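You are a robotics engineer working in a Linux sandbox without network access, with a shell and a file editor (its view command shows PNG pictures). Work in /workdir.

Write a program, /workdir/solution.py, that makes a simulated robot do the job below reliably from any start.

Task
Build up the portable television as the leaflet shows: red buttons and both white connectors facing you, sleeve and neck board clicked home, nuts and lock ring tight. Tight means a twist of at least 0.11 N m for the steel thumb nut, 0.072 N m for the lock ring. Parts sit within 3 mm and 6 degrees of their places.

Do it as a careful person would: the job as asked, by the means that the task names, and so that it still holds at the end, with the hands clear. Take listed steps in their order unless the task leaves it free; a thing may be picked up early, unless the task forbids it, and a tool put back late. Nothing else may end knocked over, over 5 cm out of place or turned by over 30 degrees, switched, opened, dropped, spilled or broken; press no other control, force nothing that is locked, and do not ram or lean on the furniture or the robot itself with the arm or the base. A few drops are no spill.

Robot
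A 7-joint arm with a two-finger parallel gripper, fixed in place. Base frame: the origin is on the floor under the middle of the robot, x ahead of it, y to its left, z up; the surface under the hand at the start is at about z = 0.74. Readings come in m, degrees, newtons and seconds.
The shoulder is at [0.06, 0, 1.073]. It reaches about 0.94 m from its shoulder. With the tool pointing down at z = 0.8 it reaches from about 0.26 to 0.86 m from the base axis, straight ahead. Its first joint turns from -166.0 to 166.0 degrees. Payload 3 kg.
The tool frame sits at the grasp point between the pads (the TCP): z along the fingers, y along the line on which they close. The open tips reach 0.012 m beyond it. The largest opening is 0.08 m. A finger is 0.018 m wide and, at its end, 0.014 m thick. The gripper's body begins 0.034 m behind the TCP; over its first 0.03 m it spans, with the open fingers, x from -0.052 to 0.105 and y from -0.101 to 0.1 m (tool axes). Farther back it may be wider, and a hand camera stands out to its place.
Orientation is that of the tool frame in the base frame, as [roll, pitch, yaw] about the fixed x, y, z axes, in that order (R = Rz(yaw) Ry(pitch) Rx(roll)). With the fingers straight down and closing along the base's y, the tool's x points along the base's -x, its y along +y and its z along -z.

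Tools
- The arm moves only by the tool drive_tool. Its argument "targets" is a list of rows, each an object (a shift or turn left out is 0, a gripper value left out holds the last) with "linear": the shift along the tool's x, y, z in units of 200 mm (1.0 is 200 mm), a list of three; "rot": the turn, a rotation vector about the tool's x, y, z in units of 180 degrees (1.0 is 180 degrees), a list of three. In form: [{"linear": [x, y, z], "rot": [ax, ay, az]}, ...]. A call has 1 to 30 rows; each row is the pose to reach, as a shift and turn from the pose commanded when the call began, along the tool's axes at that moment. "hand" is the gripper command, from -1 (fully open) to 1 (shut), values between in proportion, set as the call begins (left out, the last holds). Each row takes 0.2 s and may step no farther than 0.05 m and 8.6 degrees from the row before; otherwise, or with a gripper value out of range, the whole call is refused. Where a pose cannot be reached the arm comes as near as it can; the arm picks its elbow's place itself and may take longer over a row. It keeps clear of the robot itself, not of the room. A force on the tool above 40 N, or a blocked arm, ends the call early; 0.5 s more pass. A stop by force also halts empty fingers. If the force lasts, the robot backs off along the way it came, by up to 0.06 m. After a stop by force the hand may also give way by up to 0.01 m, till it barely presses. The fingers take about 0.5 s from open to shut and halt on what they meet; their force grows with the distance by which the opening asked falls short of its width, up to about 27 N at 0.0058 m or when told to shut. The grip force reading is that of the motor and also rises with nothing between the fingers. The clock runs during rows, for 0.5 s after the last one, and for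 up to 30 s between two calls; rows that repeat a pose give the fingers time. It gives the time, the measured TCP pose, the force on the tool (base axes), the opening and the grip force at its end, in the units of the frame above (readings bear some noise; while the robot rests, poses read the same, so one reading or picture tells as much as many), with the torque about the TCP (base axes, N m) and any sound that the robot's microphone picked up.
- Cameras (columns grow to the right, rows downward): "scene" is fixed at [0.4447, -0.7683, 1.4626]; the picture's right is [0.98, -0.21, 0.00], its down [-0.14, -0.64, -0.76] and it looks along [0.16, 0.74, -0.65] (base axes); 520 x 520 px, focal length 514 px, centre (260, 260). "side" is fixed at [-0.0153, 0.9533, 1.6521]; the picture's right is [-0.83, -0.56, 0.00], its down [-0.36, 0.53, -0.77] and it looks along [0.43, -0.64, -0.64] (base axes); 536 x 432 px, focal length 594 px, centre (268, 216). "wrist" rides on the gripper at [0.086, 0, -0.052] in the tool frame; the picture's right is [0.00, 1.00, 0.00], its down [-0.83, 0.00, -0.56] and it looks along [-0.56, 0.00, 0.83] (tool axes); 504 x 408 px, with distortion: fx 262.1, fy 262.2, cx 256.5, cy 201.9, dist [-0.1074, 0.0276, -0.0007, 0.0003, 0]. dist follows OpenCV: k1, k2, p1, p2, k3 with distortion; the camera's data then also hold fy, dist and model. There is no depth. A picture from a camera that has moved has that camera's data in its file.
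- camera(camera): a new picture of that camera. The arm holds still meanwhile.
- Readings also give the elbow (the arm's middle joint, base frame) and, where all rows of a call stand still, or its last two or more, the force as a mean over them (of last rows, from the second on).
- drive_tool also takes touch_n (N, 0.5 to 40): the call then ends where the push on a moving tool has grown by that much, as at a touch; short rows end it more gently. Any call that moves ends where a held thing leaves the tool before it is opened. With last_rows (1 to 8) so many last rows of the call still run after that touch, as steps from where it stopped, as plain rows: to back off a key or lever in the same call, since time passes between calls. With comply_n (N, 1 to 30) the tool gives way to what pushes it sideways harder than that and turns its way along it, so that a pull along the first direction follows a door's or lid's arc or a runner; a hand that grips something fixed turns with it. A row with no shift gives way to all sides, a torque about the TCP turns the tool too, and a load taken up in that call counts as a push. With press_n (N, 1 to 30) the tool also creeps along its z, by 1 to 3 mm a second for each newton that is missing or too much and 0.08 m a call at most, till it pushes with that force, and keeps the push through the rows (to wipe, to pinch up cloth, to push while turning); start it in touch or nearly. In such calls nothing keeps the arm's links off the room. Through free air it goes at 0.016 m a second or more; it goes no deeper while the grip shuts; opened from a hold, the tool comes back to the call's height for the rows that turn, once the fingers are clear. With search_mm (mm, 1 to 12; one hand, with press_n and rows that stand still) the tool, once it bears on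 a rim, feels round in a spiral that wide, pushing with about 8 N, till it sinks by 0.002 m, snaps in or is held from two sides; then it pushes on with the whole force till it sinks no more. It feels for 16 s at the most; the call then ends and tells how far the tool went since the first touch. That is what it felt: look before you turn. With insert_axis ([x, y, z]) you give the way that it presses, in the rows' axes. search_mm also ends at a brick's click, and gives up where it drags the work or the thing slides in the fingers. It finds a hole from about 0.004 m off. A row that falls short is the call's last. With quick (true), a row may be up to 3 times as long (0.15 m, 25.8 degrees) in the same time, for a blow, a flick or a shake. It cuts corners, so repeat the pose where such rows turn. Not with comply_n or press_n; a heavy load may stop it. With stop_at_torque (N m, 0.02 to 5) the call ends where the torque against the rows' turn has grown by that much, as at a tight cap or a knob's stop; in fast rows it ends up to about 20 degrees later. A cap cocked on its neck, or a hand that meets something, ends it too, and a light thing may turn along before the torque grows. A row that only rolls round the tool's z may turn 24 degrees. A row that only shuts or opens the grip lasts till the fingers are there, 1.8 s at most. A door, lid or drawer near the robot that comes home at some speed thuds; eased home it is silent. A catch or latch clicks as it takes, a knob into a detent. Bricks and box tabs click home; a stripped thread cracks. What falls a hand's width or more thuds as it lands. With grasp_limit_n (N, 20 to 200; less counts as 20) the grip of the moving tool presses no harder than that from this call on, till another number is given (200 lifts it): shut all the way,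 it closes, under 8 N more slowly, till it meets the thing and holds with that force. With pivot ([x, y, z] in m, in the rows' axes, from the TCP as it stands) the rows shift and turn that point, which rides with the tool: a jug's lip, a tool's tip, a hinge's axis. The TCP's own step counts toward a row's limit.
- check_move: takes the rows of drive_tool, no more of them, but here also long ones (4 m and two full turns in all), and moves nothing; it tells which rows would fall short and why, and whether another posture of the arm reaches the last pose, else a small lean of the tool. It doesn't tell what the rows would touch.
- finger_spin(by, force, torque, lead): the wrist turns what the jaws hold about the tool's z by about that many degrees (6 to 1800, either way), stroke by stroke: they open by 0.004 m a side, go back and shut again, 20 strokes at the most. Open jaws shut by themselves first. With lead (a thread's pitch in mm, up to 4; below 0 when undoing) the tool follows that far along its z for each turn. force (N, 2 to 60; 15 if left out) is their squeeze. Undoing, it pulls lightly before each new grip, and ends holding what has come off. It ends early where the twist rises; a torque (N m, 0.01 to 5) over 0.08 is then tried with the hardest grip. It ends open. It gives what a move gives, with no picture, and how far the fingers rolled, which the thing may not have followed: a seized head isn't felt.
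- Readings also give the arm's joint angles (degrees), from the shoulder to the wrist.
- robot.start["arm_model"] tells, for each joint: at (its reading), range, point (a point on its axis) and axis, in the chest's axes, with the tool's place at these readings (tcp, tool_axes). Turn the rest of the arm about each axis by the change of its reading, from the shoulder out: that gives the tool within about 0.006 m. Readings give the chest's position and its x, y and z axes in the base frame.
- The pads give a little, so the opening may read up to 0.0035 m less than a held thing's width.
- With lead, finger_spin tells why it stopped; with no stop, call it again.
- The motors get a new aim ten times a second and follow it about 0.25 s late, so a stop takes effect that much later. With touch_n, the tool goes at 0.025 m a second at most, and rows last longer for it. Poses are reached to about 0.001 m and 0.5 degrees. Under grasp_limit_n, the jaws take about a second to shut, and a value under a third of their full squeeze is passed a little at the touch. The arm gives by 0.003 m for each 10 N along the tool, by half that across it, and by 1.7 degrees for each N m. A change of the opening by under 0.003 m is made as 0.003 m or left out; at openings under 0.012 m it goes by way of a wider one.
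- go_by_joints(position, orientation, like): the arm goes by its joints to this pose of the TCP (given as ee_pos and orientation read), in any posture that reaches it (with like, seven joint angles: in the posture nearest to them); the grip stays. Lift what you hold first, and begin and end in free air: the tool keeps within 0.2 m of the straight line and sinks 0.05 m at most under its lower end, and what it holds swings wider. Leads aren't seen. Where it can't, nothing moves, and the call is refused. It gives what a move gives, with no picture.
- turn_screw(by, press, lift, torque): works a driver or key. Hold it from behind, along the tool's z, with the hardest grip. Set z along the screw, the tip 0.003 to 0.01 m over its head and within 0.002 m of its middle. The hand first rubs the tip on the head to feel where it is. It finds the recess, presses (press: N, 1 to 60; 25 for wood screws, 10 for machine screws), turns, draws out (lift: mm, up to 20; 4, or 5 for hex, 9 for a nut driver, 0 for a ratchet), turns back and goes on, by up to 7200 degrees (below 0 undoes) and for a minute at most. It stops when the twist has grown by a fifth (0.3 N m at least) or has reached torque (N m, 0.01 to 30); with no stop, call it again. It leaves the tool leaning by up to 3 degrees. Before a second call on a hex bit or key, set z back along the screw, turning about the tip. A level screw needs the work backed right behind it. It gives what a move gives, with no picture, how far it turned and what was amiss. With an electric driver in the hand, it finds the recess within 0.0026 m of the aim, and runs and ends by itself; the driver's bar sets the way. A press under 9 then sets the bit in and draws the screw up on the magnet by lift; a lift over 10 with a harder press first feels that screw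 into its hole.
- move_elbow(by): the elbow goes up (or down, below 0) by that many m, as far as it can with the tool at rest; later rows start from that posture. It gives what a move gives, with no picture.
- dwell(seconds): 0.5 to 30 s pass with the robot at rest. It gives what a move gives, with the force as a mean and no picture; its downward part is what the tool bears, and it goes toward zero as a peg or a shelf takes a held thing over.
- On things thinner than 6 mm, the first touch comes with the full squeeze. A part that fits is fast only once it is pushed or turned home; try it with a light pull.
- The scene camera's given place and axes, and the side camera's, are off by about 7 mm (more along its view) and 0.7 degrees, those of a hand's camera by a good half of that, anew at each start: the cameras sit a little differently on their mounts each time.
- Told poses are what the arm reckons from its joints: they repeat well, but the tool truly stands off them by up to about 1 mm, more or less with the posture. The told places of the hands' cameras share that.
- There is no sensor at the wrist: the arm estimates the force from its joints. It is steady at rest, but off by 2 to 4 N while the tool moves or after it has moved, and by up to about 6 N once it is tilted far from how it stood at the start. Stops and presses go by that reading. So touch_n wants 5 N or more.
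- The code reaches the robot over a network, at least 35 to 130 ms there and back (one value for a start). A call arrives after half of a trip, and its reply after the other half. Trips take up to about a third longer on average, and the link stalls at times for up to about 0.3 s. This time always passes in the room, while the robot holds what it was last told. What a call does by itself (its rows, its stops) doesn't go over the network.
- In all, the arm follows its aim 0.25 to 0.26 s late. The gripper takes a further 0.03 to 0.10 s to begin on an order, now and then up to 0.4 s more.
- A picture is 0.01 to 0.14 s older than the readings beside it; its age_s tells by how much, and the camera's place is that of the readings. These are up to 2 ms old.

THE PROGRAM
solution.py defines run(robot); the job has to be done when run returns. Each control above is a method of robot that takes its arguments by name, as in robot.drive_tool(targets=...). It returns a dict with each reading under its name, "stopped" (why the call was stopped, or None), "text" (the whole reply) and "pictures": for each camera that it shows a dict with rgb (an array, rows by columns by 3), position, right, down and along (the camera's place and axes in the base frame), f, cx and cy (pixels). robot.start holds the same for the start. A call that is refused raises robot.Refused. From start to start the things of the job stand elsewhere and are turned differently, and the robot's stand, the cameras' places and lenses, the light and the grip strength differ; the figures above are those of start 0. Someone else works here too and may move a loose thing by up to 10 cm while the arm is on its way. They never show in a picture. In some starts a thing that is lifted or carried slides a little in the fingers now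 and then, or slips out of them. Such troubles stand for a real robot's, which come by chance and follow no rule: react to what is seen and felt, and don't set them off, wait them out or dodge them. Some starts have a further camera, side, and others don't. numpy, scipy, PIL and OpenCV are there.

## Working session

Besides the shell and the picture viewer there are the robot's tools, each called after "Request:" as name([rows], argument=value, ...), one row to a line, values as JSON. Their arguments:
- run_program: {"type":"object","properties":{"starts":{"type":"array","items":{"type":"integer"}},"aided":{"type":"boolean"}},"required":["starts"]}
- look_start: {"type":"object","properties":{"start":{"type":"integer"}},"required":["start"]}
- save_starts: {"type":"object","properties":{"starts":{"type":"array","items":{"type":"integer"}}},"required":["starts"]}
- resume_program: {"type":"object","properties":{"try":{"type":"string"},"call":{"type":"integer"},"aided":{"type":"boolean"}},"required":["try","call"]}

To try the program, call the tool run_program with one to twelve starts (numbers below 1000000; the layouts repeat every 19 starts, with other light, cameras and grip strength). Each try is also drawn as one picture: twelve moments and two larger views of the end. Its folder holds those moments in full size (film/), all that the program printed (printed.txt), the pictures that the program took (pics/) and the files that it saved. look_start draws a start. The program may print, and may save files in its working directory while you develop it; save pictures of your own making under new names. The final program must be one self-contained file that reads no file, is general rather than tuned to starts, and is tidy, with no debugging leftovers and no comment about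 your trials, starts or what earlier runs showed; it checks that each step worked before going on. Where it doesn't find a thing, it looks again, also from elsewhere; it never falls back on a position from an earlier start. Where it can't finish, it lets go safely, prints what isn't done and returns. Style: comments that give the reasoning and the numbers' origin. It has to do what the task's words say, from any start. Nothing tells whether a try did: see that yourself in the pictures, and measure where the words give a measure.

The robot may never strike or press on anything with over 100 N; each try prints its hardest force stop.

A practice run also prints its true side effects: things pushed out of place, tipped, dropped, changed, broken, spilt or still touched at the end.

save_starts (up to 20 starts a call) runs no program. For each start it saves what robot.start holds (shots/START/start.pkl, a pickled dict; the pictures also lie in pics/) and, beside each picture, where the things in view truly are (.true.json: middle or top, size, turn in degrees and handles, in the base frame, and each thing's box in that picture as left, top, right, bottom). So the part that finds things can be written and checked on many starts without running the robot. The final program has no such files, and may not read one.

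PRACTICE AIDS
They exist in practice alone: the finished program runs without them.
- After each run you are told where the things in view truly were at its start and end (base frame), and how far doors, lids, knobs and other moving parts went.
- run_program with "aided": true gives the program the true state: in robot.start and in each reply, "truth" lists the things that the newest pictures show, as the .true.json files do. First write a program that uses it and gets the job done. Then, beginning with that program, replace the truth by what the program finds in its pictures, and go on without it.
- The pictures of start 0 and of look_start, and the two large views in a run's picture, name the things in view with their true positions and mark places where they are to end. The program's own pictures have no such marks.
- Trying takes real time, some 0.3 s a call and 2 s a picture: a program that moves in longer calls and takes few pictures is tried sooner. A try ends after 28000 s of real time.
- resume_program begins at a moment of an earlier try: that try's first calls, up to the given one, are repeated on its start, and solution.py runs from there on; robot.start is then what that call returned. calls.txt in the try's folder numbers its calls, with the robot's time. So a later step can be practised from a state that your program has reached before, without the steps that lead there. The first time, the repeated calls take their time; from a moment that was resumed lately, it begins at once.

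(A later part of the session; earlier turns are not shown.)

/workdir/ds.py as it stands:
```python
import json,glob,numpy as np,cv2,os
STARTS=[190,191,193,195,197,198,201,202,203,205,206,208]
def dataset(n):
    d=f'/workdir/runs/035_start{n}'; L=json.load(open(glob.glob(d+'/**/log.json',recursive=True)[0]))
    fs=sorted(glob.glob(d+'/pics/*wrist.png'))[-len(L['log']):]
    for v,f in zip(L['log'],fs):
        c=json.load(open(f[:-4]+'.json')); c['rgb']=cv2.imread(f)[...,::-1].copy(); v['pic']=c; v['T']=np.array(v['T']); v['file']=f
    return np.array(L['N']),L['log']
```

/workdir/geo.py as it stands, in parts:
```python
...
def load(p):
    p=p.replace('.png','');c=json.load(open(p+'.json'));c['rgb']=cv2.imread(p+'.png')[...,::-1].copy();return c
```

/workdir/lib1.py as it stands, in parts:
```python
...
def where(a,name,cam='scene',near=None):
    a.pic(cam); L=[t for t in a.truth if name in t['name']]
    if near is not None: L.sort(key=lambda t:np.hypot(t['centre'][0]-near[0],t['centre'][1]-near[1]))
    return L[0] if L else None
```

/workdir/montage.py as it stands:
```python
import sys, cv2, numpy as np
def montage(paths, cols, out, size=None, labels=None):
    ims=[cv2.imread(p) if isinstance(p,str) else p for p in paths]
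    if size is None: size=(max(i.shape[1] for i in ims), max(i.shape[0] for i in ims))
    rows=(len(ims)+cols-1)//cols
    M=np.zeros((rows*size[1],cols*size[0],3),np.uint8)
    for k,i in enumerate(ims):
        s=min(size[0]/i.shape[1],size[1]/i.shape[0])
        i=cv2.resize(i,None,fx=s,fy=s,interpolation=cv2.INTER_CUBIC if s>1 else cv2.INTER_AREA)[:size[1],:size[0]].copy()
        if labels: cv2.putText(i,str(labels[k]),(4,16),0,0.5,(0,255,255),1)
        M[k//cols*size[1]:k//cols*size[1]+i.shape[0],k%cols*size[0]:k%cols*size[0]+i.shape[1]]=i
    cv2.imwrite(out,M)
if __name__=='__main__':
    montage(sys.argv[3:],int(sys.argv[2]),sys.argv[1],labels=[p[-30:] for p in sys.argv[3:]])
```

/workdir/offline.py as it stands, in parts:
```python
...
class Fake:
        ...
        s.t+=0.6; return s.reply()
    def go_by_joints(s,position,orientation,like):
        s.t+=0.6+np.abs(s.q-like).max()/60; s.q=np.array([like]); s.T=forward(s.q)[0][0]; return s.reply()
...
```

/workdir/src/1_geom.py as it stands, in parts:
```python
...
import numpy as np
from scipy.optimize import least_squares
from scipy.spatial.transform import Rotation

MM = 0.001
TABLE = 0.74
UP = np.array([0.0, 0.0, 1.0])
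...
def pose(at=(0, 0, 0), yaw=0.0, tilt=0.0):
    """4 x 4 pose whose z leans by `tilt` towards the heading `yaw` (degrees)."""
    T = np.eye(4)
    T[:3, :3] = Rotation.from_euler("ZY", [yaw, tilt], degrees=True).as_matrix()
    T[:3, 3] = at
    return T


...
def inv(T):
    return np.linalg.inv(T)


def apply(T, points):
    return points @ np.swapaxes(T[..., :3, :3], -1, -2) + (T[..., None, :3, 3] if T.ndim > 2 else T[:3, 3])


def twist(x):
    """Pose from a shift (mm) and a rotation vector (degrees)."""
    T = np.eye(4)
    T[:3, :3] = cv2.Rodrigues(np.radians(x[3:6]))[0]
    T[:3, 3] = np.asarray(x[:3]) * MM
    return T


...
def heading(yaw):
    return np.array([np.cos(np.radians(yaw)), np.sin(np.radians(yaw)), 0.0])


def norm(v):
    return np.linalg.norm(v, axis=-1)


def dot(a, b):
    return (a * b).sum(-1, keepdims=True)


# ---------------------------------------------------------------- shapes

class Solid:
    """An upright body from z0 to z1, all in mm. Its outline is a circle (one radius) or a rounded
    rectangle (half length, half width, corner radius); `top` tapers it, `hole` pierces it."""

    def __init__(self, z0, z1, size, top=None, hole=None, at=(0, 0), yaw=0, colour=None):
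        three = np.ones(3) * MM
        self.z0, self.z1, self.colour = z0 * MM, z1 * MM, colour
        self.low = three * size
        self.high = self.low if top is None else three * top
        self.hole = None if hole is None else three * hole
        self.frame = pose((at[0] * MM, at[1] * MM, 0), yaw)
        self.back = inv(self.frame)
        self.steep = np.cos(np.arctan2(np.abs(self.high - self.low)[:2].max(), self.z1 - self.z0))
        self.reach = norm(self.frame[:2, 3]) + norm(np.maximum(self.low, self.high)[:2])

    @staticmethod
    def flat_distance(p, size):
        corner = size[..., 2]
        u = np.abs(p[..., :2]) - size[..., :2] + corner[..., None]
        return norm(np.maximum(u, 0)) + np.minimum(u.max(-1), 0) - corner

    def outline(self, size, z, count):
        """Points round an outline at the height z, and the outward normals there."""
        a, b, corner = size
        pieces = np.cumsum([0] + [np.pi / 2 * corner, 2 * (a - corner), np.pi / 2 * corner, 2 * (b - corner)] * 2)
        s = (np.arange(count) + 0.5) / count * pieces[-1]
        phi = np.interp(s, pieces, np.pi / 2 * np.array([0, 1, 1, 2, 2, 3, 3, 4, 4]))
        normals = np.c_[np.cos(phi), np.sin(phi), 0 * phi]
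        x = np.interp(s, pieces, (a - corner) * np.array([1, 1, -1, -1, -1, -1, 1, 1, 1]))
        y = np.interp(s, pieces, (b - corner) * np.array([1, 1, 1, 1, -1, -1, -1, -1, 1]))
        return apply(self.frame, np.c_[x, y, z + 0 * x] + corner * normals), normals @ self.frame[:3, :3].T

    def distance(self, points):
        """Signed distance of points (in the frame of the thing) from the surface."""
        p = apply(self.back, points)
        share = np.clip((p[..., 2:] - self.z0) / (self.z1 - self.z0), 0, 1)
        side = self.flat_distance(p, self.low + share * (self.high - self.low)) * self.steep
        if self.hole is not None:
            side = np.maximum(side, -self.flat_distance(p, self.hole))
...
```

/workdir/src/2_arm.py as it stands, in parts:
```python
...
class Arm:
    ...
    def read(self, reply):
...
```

View /workdir/tmp/a.png

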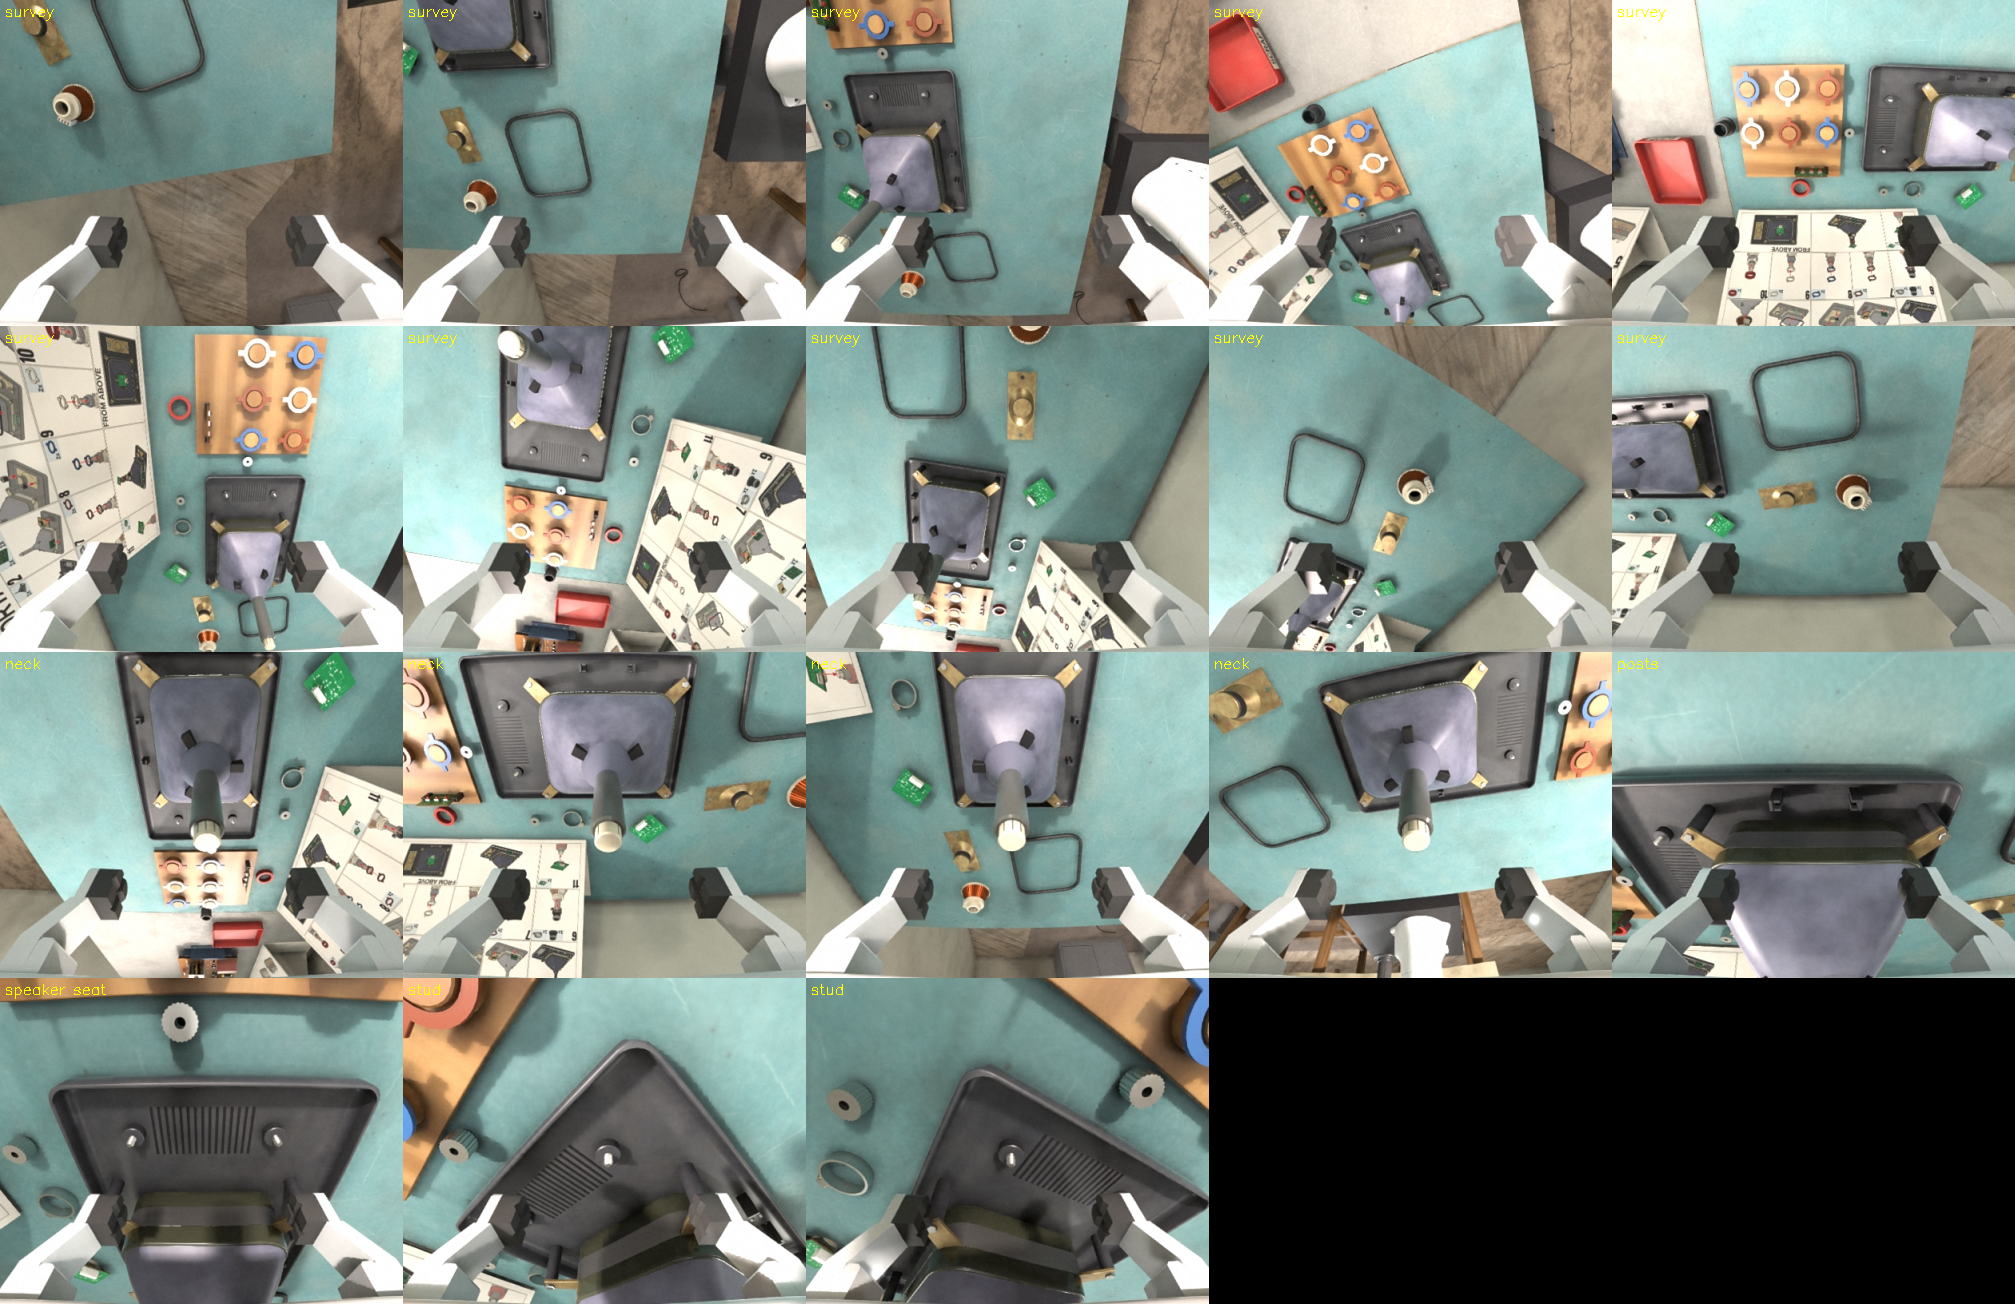

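```bash
cd /workdir; python3 - <<'E'
s=open('src/1_geom.py').read()
i=s.index('# ---------------------------------------------------------------- shapes')
s=s[:i]+'''# ---------------------------------------------------------------- shapes

class Solid:
    """An upright body from z0 to z1, all in mm. Its outline is a circle (one radius) or a rounded
    rectangle (half length, half width, corner radius); `top` tapers it, `hole` pierces it.
    `lines` names what shows as a sharp line in pictures: t(op rim), b(ottom rim), s(ides)."""

    def __init__(self, z0, z1, size, top=None, hole=None, at=(0, 0), yaw=0, lines="tbs"):
        three = np.ones(3) * MM
        self.z0, self.z1, self.lines = z0 * MM, z1 * MM, lines
        self.low = three * size
        self.high = self.low if top is None else three * top
        self.hole = None if hole is None else three * hole
        self.frame = pose((at[0] * MM, at[1] * MM, 0), yaw)
        self.back = inv(self.frame)
        self.steep = np.cos(np.arctan2(np.abs(self.high - self.low)[:2].max(), self.z1 - self.z0))
        self.radius = max(norm(size[:2] - size[2]) + size[2] for size in (self.low, self.high))
        self.rims = {key: [self.outline(s, z) for s in (size, self.hole) if s is not None]
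                     for key, size, z in (("b", self.low, self.z0), ("t", self.high, self.z1))}

    @staticmethod
    def flat_distance(p, size):
        corner = size[..., 2]
        u = np.abs(p[..., :2]) - size[..., :2] + corner[..., None]
        return norm(np.maximum(u, 0)) + np.minimum(u.max(-1), 0) - corner

    def outline(self, size, z):
        """Points round an outline at the height z, each with the outline's direction (n x 2 x 3)."""
        a, b, corner = size
        pieces = np.cumsum([0] + [np.pi / 2 * corner, 2 * (a - corner), np.pi / 2 * corner, 2 * (b - corner)] * 2)
        count = 2 * int(2 * np.sqrt(pieces[-1] / MM))
        s = (np.arange(count) + 0.5) / count * pieces[-1]
        phi = np.interp(s, pieces, np.pi / 2 * np.array([0, 1, 1, 2, 2, 3, 3, 4, 4]))
        normals = np.c_[np.cos(phi), np.sin(phi), 0 * phi]
        x = np.interp(s, pieces, (a - corner) * np.array([1, 1, -1, -1, -1, -1, 1, 1, 1]))
        y = np.interp(s, pieces, (b - corner) * np.array([1, 1, 1, 1, -1, -1, -1, -1, 1]))
        points = apply(self.frame, np.c_[x, y, z + 0 * x] + corner * normals)
        return np.stack([points, np.cross(UP, normals) @ self.frame[:3, :3].T], 1)

    def edges(self, eye):
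        """Its lines as seen from `eye`: the rims, and the sides where the view grazes them."""
        found = [rim for key in self.lines if key != "s" for rim in self.rims[key]]
        if "s" in self.lines:
            phi = np.radians(np.arange(1, 360, 2))
            n = np.c_[np.cos(phi), np.sin(phi), 0 * phi]
            low, high = (np.sign(n) * (size - size[2]) + n * size[2] + UP * z
                         for size, z in ((self.low, self.z0), (self.high, self.z1)))
            facing = dot(np.cross(np.cross(UP, n), high - low), apply(self.back, eye) - low)[:, 0] > 0
            count = int(1.5 * np.sqrt((self.z1 - self.z0) / MM))
            for k in np.flatnonzero(facing != np.roll(facing, 1)):
                a, b = apply(self.frame, np.array([low[k], high[k]]))
                points = np.linspace(a, b, count + 2)[1:-1]
                found.append(np.stack([points, 0 * points + (b - a) / norm(b - a)], 1))
        return found

    def hides(self, points, eye):
        """Which points it hides from `eye`. Lines on its own skin count as seen."""
        p = apply(self.back, points)
        ray = apply(self.back, eye) - p
        first, last = np.clip(np.sort((np.array([self.z0, self.z1]) - p[:, 2:]) / ray[:, 2:]), 0, 1).T
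        nearest = np.clip(-dot(p[:, :2], ray[:, :2])[:, 0] / norm(ray[:, :2]) ** 2, first, last)
        hidden = ((last - first) * norm(ray) > 0.1 * MM) & (norm(p[:, :2] + nearest[:, None] * ray[:, :2]) < self.radius)
        if hidden.any():
            s = p[hidden, None] + np.c_[np.linspace(first, last, 5).T, nearest][hidden, :, None] * ray[hidden, None]
            size = self.low + (s[..., 2:] - self.z0) / (self.z1 - self.z0) * (self.high - self.low)
            inside = self.flat_distance(s, size).min(1) < -0.05 * MM
            hidden[hidden] = inside if self.hole is None else inside & (self.flat_distance(s, self.hole).max(1) > 0.05 * MM)
        return hidden

    def distance(self, points):
        """Signed distance of points (in the frame of the thing) from the surface."""
        p = apply(self.back, points)
        share = np.clip((p[..., 2:] - self.z0) / (self.z1 - self.z0), 0, 1)
        side = self.flat_distance(p, self.low + share * (self.high - self.low)) * self.steep
        if self.hole is not None:
            side = np.maximum(side, -self.flat_distance(p, self.hole))
        end = np.maximum(self.z0 - p[..., 2], p[..., 2] - self.z1)
        return np.hypot(np.maximum(side, 0), np.maximum(end, 0)) + np.minimum(np.maximum(side, end), 0)


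class Thing:
    """Solids at a pose (None until it is found). Its origin is the middle of its foot."""

    def __init__(self, name, solids, at=None):
        self.name, self.solids, self.pose = name, solids, at
        self.skin = np.concatenate([rims[0][::3, 0] for s in solids for rims in s.rims.values()])
        self.reach = max(norm(s.frame[:2, 3]) + s.radius for s in solids)
        self.height = max(s.z1 for s in solids)

    def edges(self, eye):
        return np.concatenate([e for s in self.solids for e in s.edges(apply(inv(self.pose), eye))])

    def hides(self, points, eye):
        back = inv(self.pose)
        return np.any([s.hides(apply(back, points), apply(back, eye)) for s in self.solids], axis=0)

    def distance(self, points, far=np.inf):
        """Distance of base-frame points; those clearly beyond `far` are given that value."""
        p = apply(inv(self.pose), points)
        near = (norm(p[..., :2]) < self.reach + far) & (p[..., 2] < self.height + far)
        out = np.broadcast_to(far, near.shape).astype(float)
        if near.any():
            out[near] = np.min([s.distance(p[near]) for s in self.solids], axis=0)
        return out


'''
s=s.replace("from scipy.optimize import least_squares\n","")
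open('src/1_geom.py','w').write(s)
E
cat > src/3_vision.py <<'E'
# ---------------------------------------------------------------- seeing

def hand_shape(opening):
    """What the hand hides in its own pictures: the fingers, 1 mm larger all round, and the body."""
    half = opening / MM / 2
    return [Solid(-60, -33, (22, 100, 0))] + [
        Solid(z0, z1, (10.5, thick, 0), at=(0, side * (half + out)))
        for side in (-1, 1) for z0, z1, thick, out in ((-10, 13, 8.5, 7), (-21, -10, 11, 12), (-34, -21, 11, 18))]


class View:
    """A picture of the hand camera, with the gradients that edge finding needs."""

    def __init__(self, picture, tool, opening):
        self.rgb = cv2.GaussianBlur(np.asarray(picture["rgb"], np.float32), (0, 0), 0.6)
        u, _, v = np.linalg.svd(np.array([picture[k] for k in ("right", "down", "along")]).T)
        self.told = pose(picture["position"])
        self.told[:3, :3] = u @ v
        self.focal = np.array([picture["f"], picture.get("fy", picture["f"])])
        self.centre = np.array([picture["cx"], picture["cy"]])
        self.distortion = picture.get("dist", [0] * 5)
        self.hand = Thing("hand", hand_shape(opening), tool)
        self.gx, self.gy = gradients(self.rgb)
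        self.grain = 3 * np.median(norm(self.gx))       # gradients well above this are edges
        self.bearings = bearings(self.gx, self.gy, self.grain)

    def pixels(self, p):
        """Where points of the camera's frame lie in the picture; far outside if they are off its field."""
        k1, k2, p1, p2, k3 = self.distortion
        x, y = np.moveaxis(np.clip(p[..., :2] / np.maximum(p[..., 2:], 0.01), -1.6, 1.6), -1, 0)
        r2 = x * x + y * y
        g = 1 + r2 * (k1 + r2 * (k2 + r2 * k3)) + 2 * (p1 * y + p2 * x)
        return np.stack([x * g + p2 * r2, y * g + p1 * r2], -1) * self.focal + self.centre

    def shows(self, pixels):
        return ((pixels > 3) & (pixels < np.array(self.rgb.shape[1::-1]) - 4)).all(-1)


def gradients(rgb):
    return [cv2.Scharr(rgb, -1, dx, 1 - dx, scale=1 / 32) for dx in (1, 0)]


def bearings(gx, gy, grain):
    """For each pixel the doubled direction across its edge, of length 1 at clear edges and 0 in flat
    places. It does not depend on contrast or its sign, which mirrors and the light keep changing."""
    xx, yy, xy = dot(gx, gx), dot(gy, gy), dot(gx, gy)
    return np.concatenate([xx - yy, 2 * xy], -1) / (xx + yy + np.float32(grain) ** 2)


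def doubled(n):
    return np.stack([n[..., 0] ** 2 - n[..., 1] ** 2, 2 * n[..., 0] * n[..., 1]], -1)


def sample(image, pixels, how=cv2.INTER_LINEAR):
    return cv2.remap(image, pixels.astype(np.float32), None, how)


class Eye:
    """Finds things by laying their lines over the edges in the hand camera's pictures."""

    def __init__(self, things):
        self.things = things
        self.mount = np.eye(4)      # where the camera truly is, in the frame of its told place

    def camera(self, view):
        return view.told @ self.mount

    def seen(self, view, points, *also):
        """Which base-frame points are in the picture, and hidden by no known thing."""
        camera = self.camera(view)
        clear = view.shows(view.pixels(apply(inv(camera), points)))
        for thing in {view.hand, *also, *self.things}:
            if thing.pose is not None and clear.any():
                clear[clear] = ~thing.hides(points[clear], camera[:3, 3])
        return clear

    def lines(self, thing, view):
        """The thing's visible line points (in its own frame), their pixels, the unit normals in the
        picture, and the pixels per mm there."""
        camera = self.camera(view)
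        edges = thing.edges(camera[:3, 3])
        points, ways = edges[self.seen(view, apply(thing.pose, edges[:, 0]), thing)].swapaxes(0, 1)
        T = inv(camera) @ thing.pose
        pixels = view.pixels(apply(T, points))
        along = view.pixels(apply(T, points + ways * 0.1 * MM)) - pixels
        normals = along[:, ::-1] * [1, -1] / norm(along)[:, None]
        return points, pixels, normals, view.focal[0] * MM / apply(T, points)[:, 2]

    def match(self, thing, view, span):
        """For each visible line point the edge within `span` pixels across it: the points, their
        pixels and normals, the offsets of the edges, and how far each is to be trusted."""
        points, pixels, normals, _ = self.lines(thing, view)
        if not len(points):
            return points, pixels, normals, points[:, 0], points[:, 0]
        steps = np.arange(-span - 0.5, span + 0.6, 0.5)
        across = pixels[:, None] + steps[:, None] * normals[:, None]
        gx, gy = (sample(g, across, cv2.INTER_CUBIC) for g in (view.gx, view.gy))
        g = norm(gx * normals[:, None, :1] + gy * normals[:, None, 1:])
        clear = dot(sample(view.bearings, across), doubled(normals)[:, None])[:, 1:-1, 0].clip(0) ** 2
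        left, mid, right = g[:, :-2], g[:, 1:-1], g[:, 2:]
        clear *= (mid > left) & (mid >= right)
        best = np.arange(len(g)), np.argmax(clear * np.sqrt(mid) * np.exp(-2 * (steps[1:-1] / span) ** 2), 1)
        peak = (right - left)[best] / np.maximum((2 * mid - left - right)[best], 1e-6) / 4
        return points, pixels, normals, steps[1:-1][best[1]] + peak.clip(-0.3, 0.3), clear[best]

    def fit(self, thing, views, leeway, spans=(3, 2, 1.5, 1.5), mount=(0,) * 6):
        """Move the thing, and the camera on its mount, until lines and edges agree (Gauss-Newton with
        Cauchy weights). `leeway` and `mount` say how far each may be off along and about its own axes
        (mm, degrees). Gives the share of its lines that lie on edges."""
        leeway = np.r_[leeway, mount].astype(float)
        free = np.flatnonzero(leeway)
        start, x, hits = (thing.pose, self.mount), np.zeros(12), np.zeros(0)

        def placed(x):
            return start[0] @ twist(x[:6]), start[1] @ twist(x[6:])

        for span in spans:
            rows = []
            for view in views:
                points, pixels, normals, offsets, trust = self.match(thing, view, span)
                slopes = [dot(view.pixels(apply(inv(view.told @ m) @ p, points)) - pixels, normals) * 100
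                          for p, m in (placed(x + 0.01 * unit) for unit in np.eye(12)[free])]
                rows.append(np.c_[offsets, trust, np.concatenate(slopes, 1)])
            rows = np.concatenate(rows)
            offsets, trust, J, step = rows[:, 0], rows[:, 1], rows[:, 2:], np.zeros(len(free))
            for _ in range(8):
                weights = trust / (1 + ((offsets - J @ step) / (0.3 * span)) ** 2)
                step = np.linalg.solve(J.T * weights @ J + np.diag(leeway[free] ** -2),
                                       J.T * weights @ offsets - x[free] / leeway[free] ** 2)
            x[free] += step
            thing.pose, self.mount = placed(x)
            hits = trust * np.exp(-(offsets - J @ step) ** 2)
        return hits.sum() / (len(hits) + 5)
E
cat > lib3.py <<'E'
for f in ('1_geom','2_arm','3_vision','4_parts'): exec(open(f'/workdir/src/{f}.py').read())
np.set_printoptions(precision=2,suppress=True,linewidth=200)
import json,sys,time
sys.path.insert(0,'/workdir')
from ds import *
from montage import montage
def views_of(L): return [View(v['pic'],v['T'],v['w']) for v in L]
def overlay(eye,things,view,around=None,half=None,scale=4,gain=1.0,match=False,size=None):
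    im=(255*(np.clip(view.rgb,0,255)/255)**(1/gain)).astype(np.uint8)[...,::-1]
    if around is None: x0=y0=0; c=im
    else:
        p=apply(inv(eye.camera(view)),np.array(around)); u=view.pixels(p); h=int(half*262/p[2])+1
        x0,y0=int(u[0])-h,int(u[1])-h; c=cv2.getRectSubPix(im,(2*h+1,2*h+1),(x0+h,y0+h))
        if size: scale=size/(2*h+1)
    c=cv2.resize(c,None,fx=scale,fy=scale,interpolation=cv2.INTER_CUBIC)
    for t in things:
        P,px,n,off,tr=eye.match(t,view,2)
        for a,b,o,w in zip(px,n,off,tr):
            q=((a-[x0,y0]+0.5)*scale-0.5); col=(0,255,0) if w>0.3 and abs(o)<0.7 else (0,255,255) if w>0.3 else (0,0,255)
            cv2.circle(c,tuple((q*16).astype(int).tolist()),20,col,-1,cv2.LINE_AA,4)
    return c
E
cat > src/4_parts.py <<'E'
S=Solid
def tv():
    s=[S(0,6,(100,152.5,10),at=(-5,-37.5),lines=''),S(0,15,(100,152.5,10),hole=(96,148,8),at=(-5,-37.5)),S(5,55,(68,87,20),lines='t'),S(55,110,(66,86,20),top=28,lines=''),S(110,149,26,top=11,lines='s'),S(149,221,11),S(221,232,8)]
    s+=[S(5,38,4,at=(x,y),lines='s') for x in(-76,76) for y in (-93,93)]
    s+=[q for x in (-49,49) for q in (S(5,12,7,at=(x,-145)),S(12,21,2.5,at=(x,-145)))]
    s+=[S(5,23,(4.5,4.5,0),at=(-90,y)) for y in (-29.5,29.5)]
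    return s
E
cat > tmp/t.py <<'E'
exec(open('/workdir/lib3.py').read())
X=json.load(open('/workdir/mounts.json'))
N,L=dataset(201); V=views_of(L); T=Thing('set',tv(),pose(N+[0,0,TABLE])); e=Eye([T]); e.mount=twist(np.array(X['201']))
print([round(float(v.grain),1) for v in V])
ims=[overlay(e,[T],V[k],scale=2,gain=1.5) for k in (11,12,14,15)]
montage(ims,2,'/workdir/tmp/a.png')
E
python3 tmp/t.py
```

```text
[4.3, 4.2, 4.8, 6.2, 5.2, 5.9, 5.9, 5.0, 4.3, 4.1, 5.2, 4.7, 4.8, 5.6, 3.6, 3.9, 4.9, 4.3, 4.3, 3.5, 3.5, 3.3, 3.8, 4.3, 4.9, 4.1, 4.2, 3.1, 3.6]
```

View /workdir/tmp/a.png

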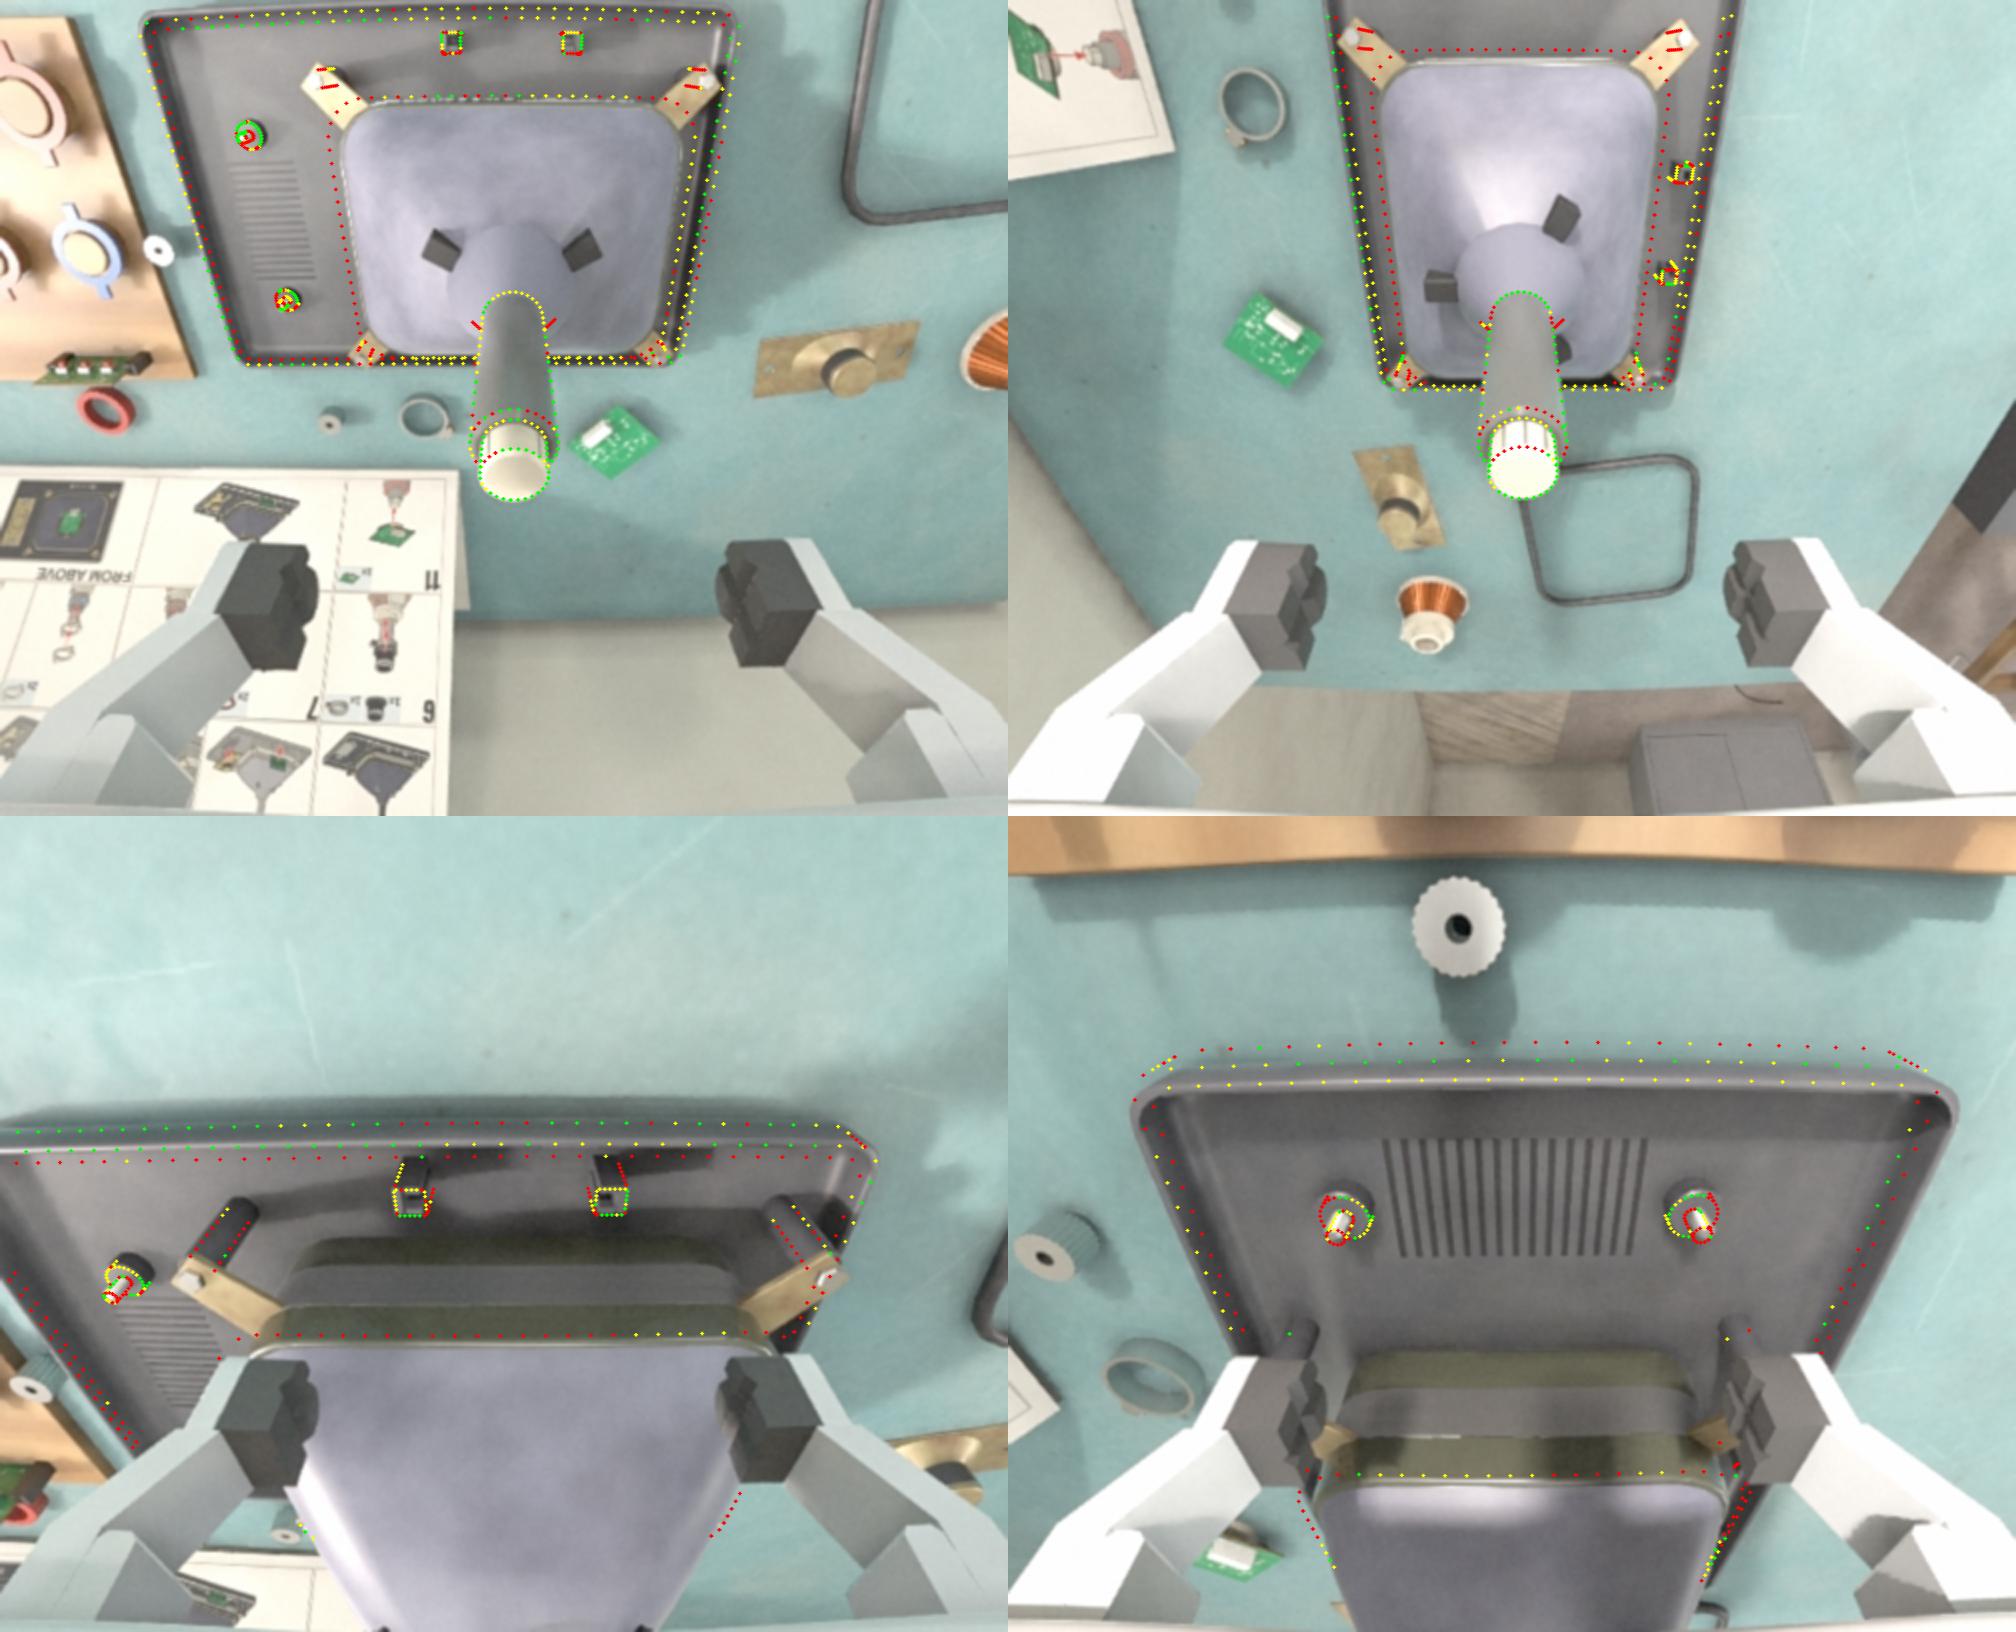

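```bash
cd /workdir; cat > learn.py <<'E'
"""offline: measure model dimensions over many starts"""
exec(open('/workdir/lib3.py').read())
def learn(model,P,groups,spans=(4,3,2,2,1.5),fixed=(),sig=3.0):
    """groups: dicts with eye, views, thing, leeway(6), mount(6)"""
    keys=[k for k in P if k not in fixed]; P=dict(P); P0=dict(P)
    for g in groups: g['x']=np.zeros(12); g['p0']=g['thing'].pose; g['m0']=g['eye'].mount
    for span in spans:
        base=model(**P); pert=[model(**{**P,k:P[k]+0.01}) for k in keys]
        H=np.eye(len(keys))/sig**2; b=np.array([P0[k]-P[k] for k in keys])/sig**2; back=[]; sc=[]
        for g in groups:
            e,t=g['eye'],g['thing']; t.solids=base; lee=np.r_[g['leeway'],g['mount']].astype(float); free=np.flatnonzero(lee); rows=[]
            for v in g['views']:
                pts,px,n,off,tr=e.match(t,v,span)
                if not len(pts): continue
                cam=e.camera(v); E=t.edges(cam[:3,3]); m=e.seen(v,apply(t.pose,E[:,0]),t); J=[]
                for s in pert:
                    t.solids=s; E2=t.edges(cam[:3,3]); t.solids=base
                    d=dot(v.pixels(apply(inv(cam)@t.pose,E2[m,0]))-px,n)*100 if E2.shape==E.shape else np.zeros((len(pts),1))
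                    J.append(np.where(abs(d)<8,d,0))
                for u in np.eye(12)[free]:
                    x=g['x']+0.01*u; J.append(dot(v.pixels(apply(inv(v.told@g['m0']@twist(x[6:]))@g['p0']@twist(x[:6]),pts))-px,n)*100)
                rows.append(np.c_[off,tr,np.concatenate(J,1)])
            rows=np.concatenate(rows); off,tr,J=rows[:,0],rows[:,1],rows[:,2:]; w=tr/(1+(off/(0.4*span))**2); k=len(keys)
            A=J.T*w@J; r=J.T*w@off; D=np.linalg.inv(A[k:,k:]+np.diag(lee[free]**-2)); r[k:]-=g['x'][free]/lee[free]**2
            H+=A[:k,:k]-A[:k,k:]@D@A[k:,:k]; b+=r[:k]-A[:k,k:]@D@r[k:]; back.append((D,A[k:,:k],r[k:],free)); sc.append((tr*np.exp(-off**2)).mean())
        s=np.linalg.solve(H,b)*1.3
        for k,d in zip(keys,s): P[k]+=d
        for g,(D,B,r,free) in zip(groups,back):
            g['x'][free]+=D@(r*1.3-B@s); g['thing'].pose=g['p0']@twist(g['x'][:6]); g['eye'].mount=g['m0']@twist(g['x'][6:])
    for g in groups: g['thing'].solids=model(**P)
    print('score %.2f'%np.mean(sc),', '.join(f'{k}={v:.2f}' for k,v in P.items()))
    return P
E
cat > tmp/t.py <<'E'
exec(open('/workdir/learn.py').read())
X=json.load(open('/workdir/mounts.json'))
def model(cx,cy,a,b,r,h,t,ta,tb,tr,tz,lx,ly,ll,lw,lz,lang,wr,wl,ww,wz,nr,n0,n1,pr,pz,px,py,pir,br,bz,sx,sy,sr,sz,qx,qy,qa,qb,qz):
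    s=[S(0,5,(a,b,r),at=(cx,cy),lines=''),S(4,h,(a,b,r),hole=(a-t,b-t,r-t),at=(cx,cy),lines='t'),S(5,tz,(ta,tb,tr),lines='t'),S(tz,110,(ta-1,tb-1,tr),top=28,lines=''),S(110,149,24,top=11,lines=''),S(n0,n1,nr,lines='bs'),S(n1,pz,pr)]
    s+=[S(lz-1.5,lz,(ll,lw,0),at=(i*lx,k*ly),yaw=i*k*lang,lines='t') for i in(-1,1) for k in (-1,1)]
    s+=[S(5,lz-1.5,pir,at=(i*px,k*py),lines='s') for i in(-1,1) for k in (-1,1)]
    s+=[S(100,wz,(wl,ww,0),at=wr*heading(y)[:2],yaw=y,lines='ts') for y in (0,120,240)]
    s+=[q for x in (-sx,sx) for q in (S(5,bz,br,at=(x,sy)),S(bz,sz,sr,at=(x,sy)))]
    s+=[S(5,qz,(qa,qb,0),at=(qx,y),lines='ts') for y in (-qy,qy)]
    return s
P=dict(cx=-5,cy=-37.5,a=102,b=152,r=10,h=17,t=3,ta=65,tb=83,tr=20,tz=55,lx=69,ly=86,ll=17,lw=7,lz=39,lang=45,wr=33,wl=7,ww=6,wz=113,nr=11,n0=150,n1=220,pr=8,pz=232,px=76,py=93,pir=5,br=7,bz=12,sx=49,sy=-145,sr=2.5,sz=19,qx=-90,qy=29.5,qa=4.5,qb=4.5,qz=23)
G=[]
for n in (201,191,193,203,208,205):
    N,L=dataset(n); T=Thing('set',model(**P),pose(N+[0,0,TABLE])); e=Eye([T]); e.mount=twist(np.array(X[str(n)]))
    G.append(dict(eye=e,thing=T,views=views_of([L[k] for k in (1,2,4,5,6,7,10,11,12,13,14,15,16,17)]),leeway=(1,1,0.3,0,0,0.1),mount=(.3,.3,.3,.03,.03,.03)))
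P=learn(model,P,G,spans=(4,4,3,3,2,2,2,1.5,1.5))
for g in G: print(g['x'])
g=G[0]; montage([overlay(g['eye'],[g['thing']],g['views'][k],scale=2,gain=1.5) for k in (7,8,10,12)],2,'/workdir/tmp/a.png')
E
time python3 tmp/t.py
```

```text
score 0.47 cx=-7.42, cy=-38.10, a=100.74, b=148.68, r=7.09, h=19.06, t=0.03, ta=64.70, tb=81.96, tr=20.67, tz=54.27, lx=67.96, ly=85.11, ll=15.63, lw=8.22, lz=40.39, lang=44.90, wr=32.02, wl=6.76, ww=4.68, wz=122.04, nr=10.92, n0=150.61, n1=223.15, pr=8.06, pz=232.54, px=76.04, py=92.87, pir=5.81, br=7.87, bz=12.43, sx=49.93, sy=-145.21, sr=1.91, sz=20.98, qx=-92.15, qy=30.21, qa=4.65, qb=3.85, qz=25.11
[ 0.57 -0.43 -0.41  0.    0.   -0.01 -0.22  0.28 -0.36  0.06  0.03  0.01]
[ 0.07 -0.25 -0.68  0.    0.   -0.04 -0.39  0.47 -1.12  0.04  0.05  0.03]
[ 0.27 -0.27 -0.31  0.    0.    0.06 -0.71  0.13 -0.62  0.04  0.08  0.03]
[ 0.29  0.25 -0.06  0.    0.    0.08 -0.48 -0.12 -0.83 -0.03  0.09 -0.02]
[ 0.57  0.63  1.06  0.    0.   -0.03 -0.69 -0.4   0.52  0.04  0.06  0.03]
[ 0.26  0.47 -1.31  0.    0.    0.05 -0.43 -0.18 -2.06 -0.08  0.04  0.09]
real	1m35.596s
user	1m40.662s
sys	0m0.644s
```

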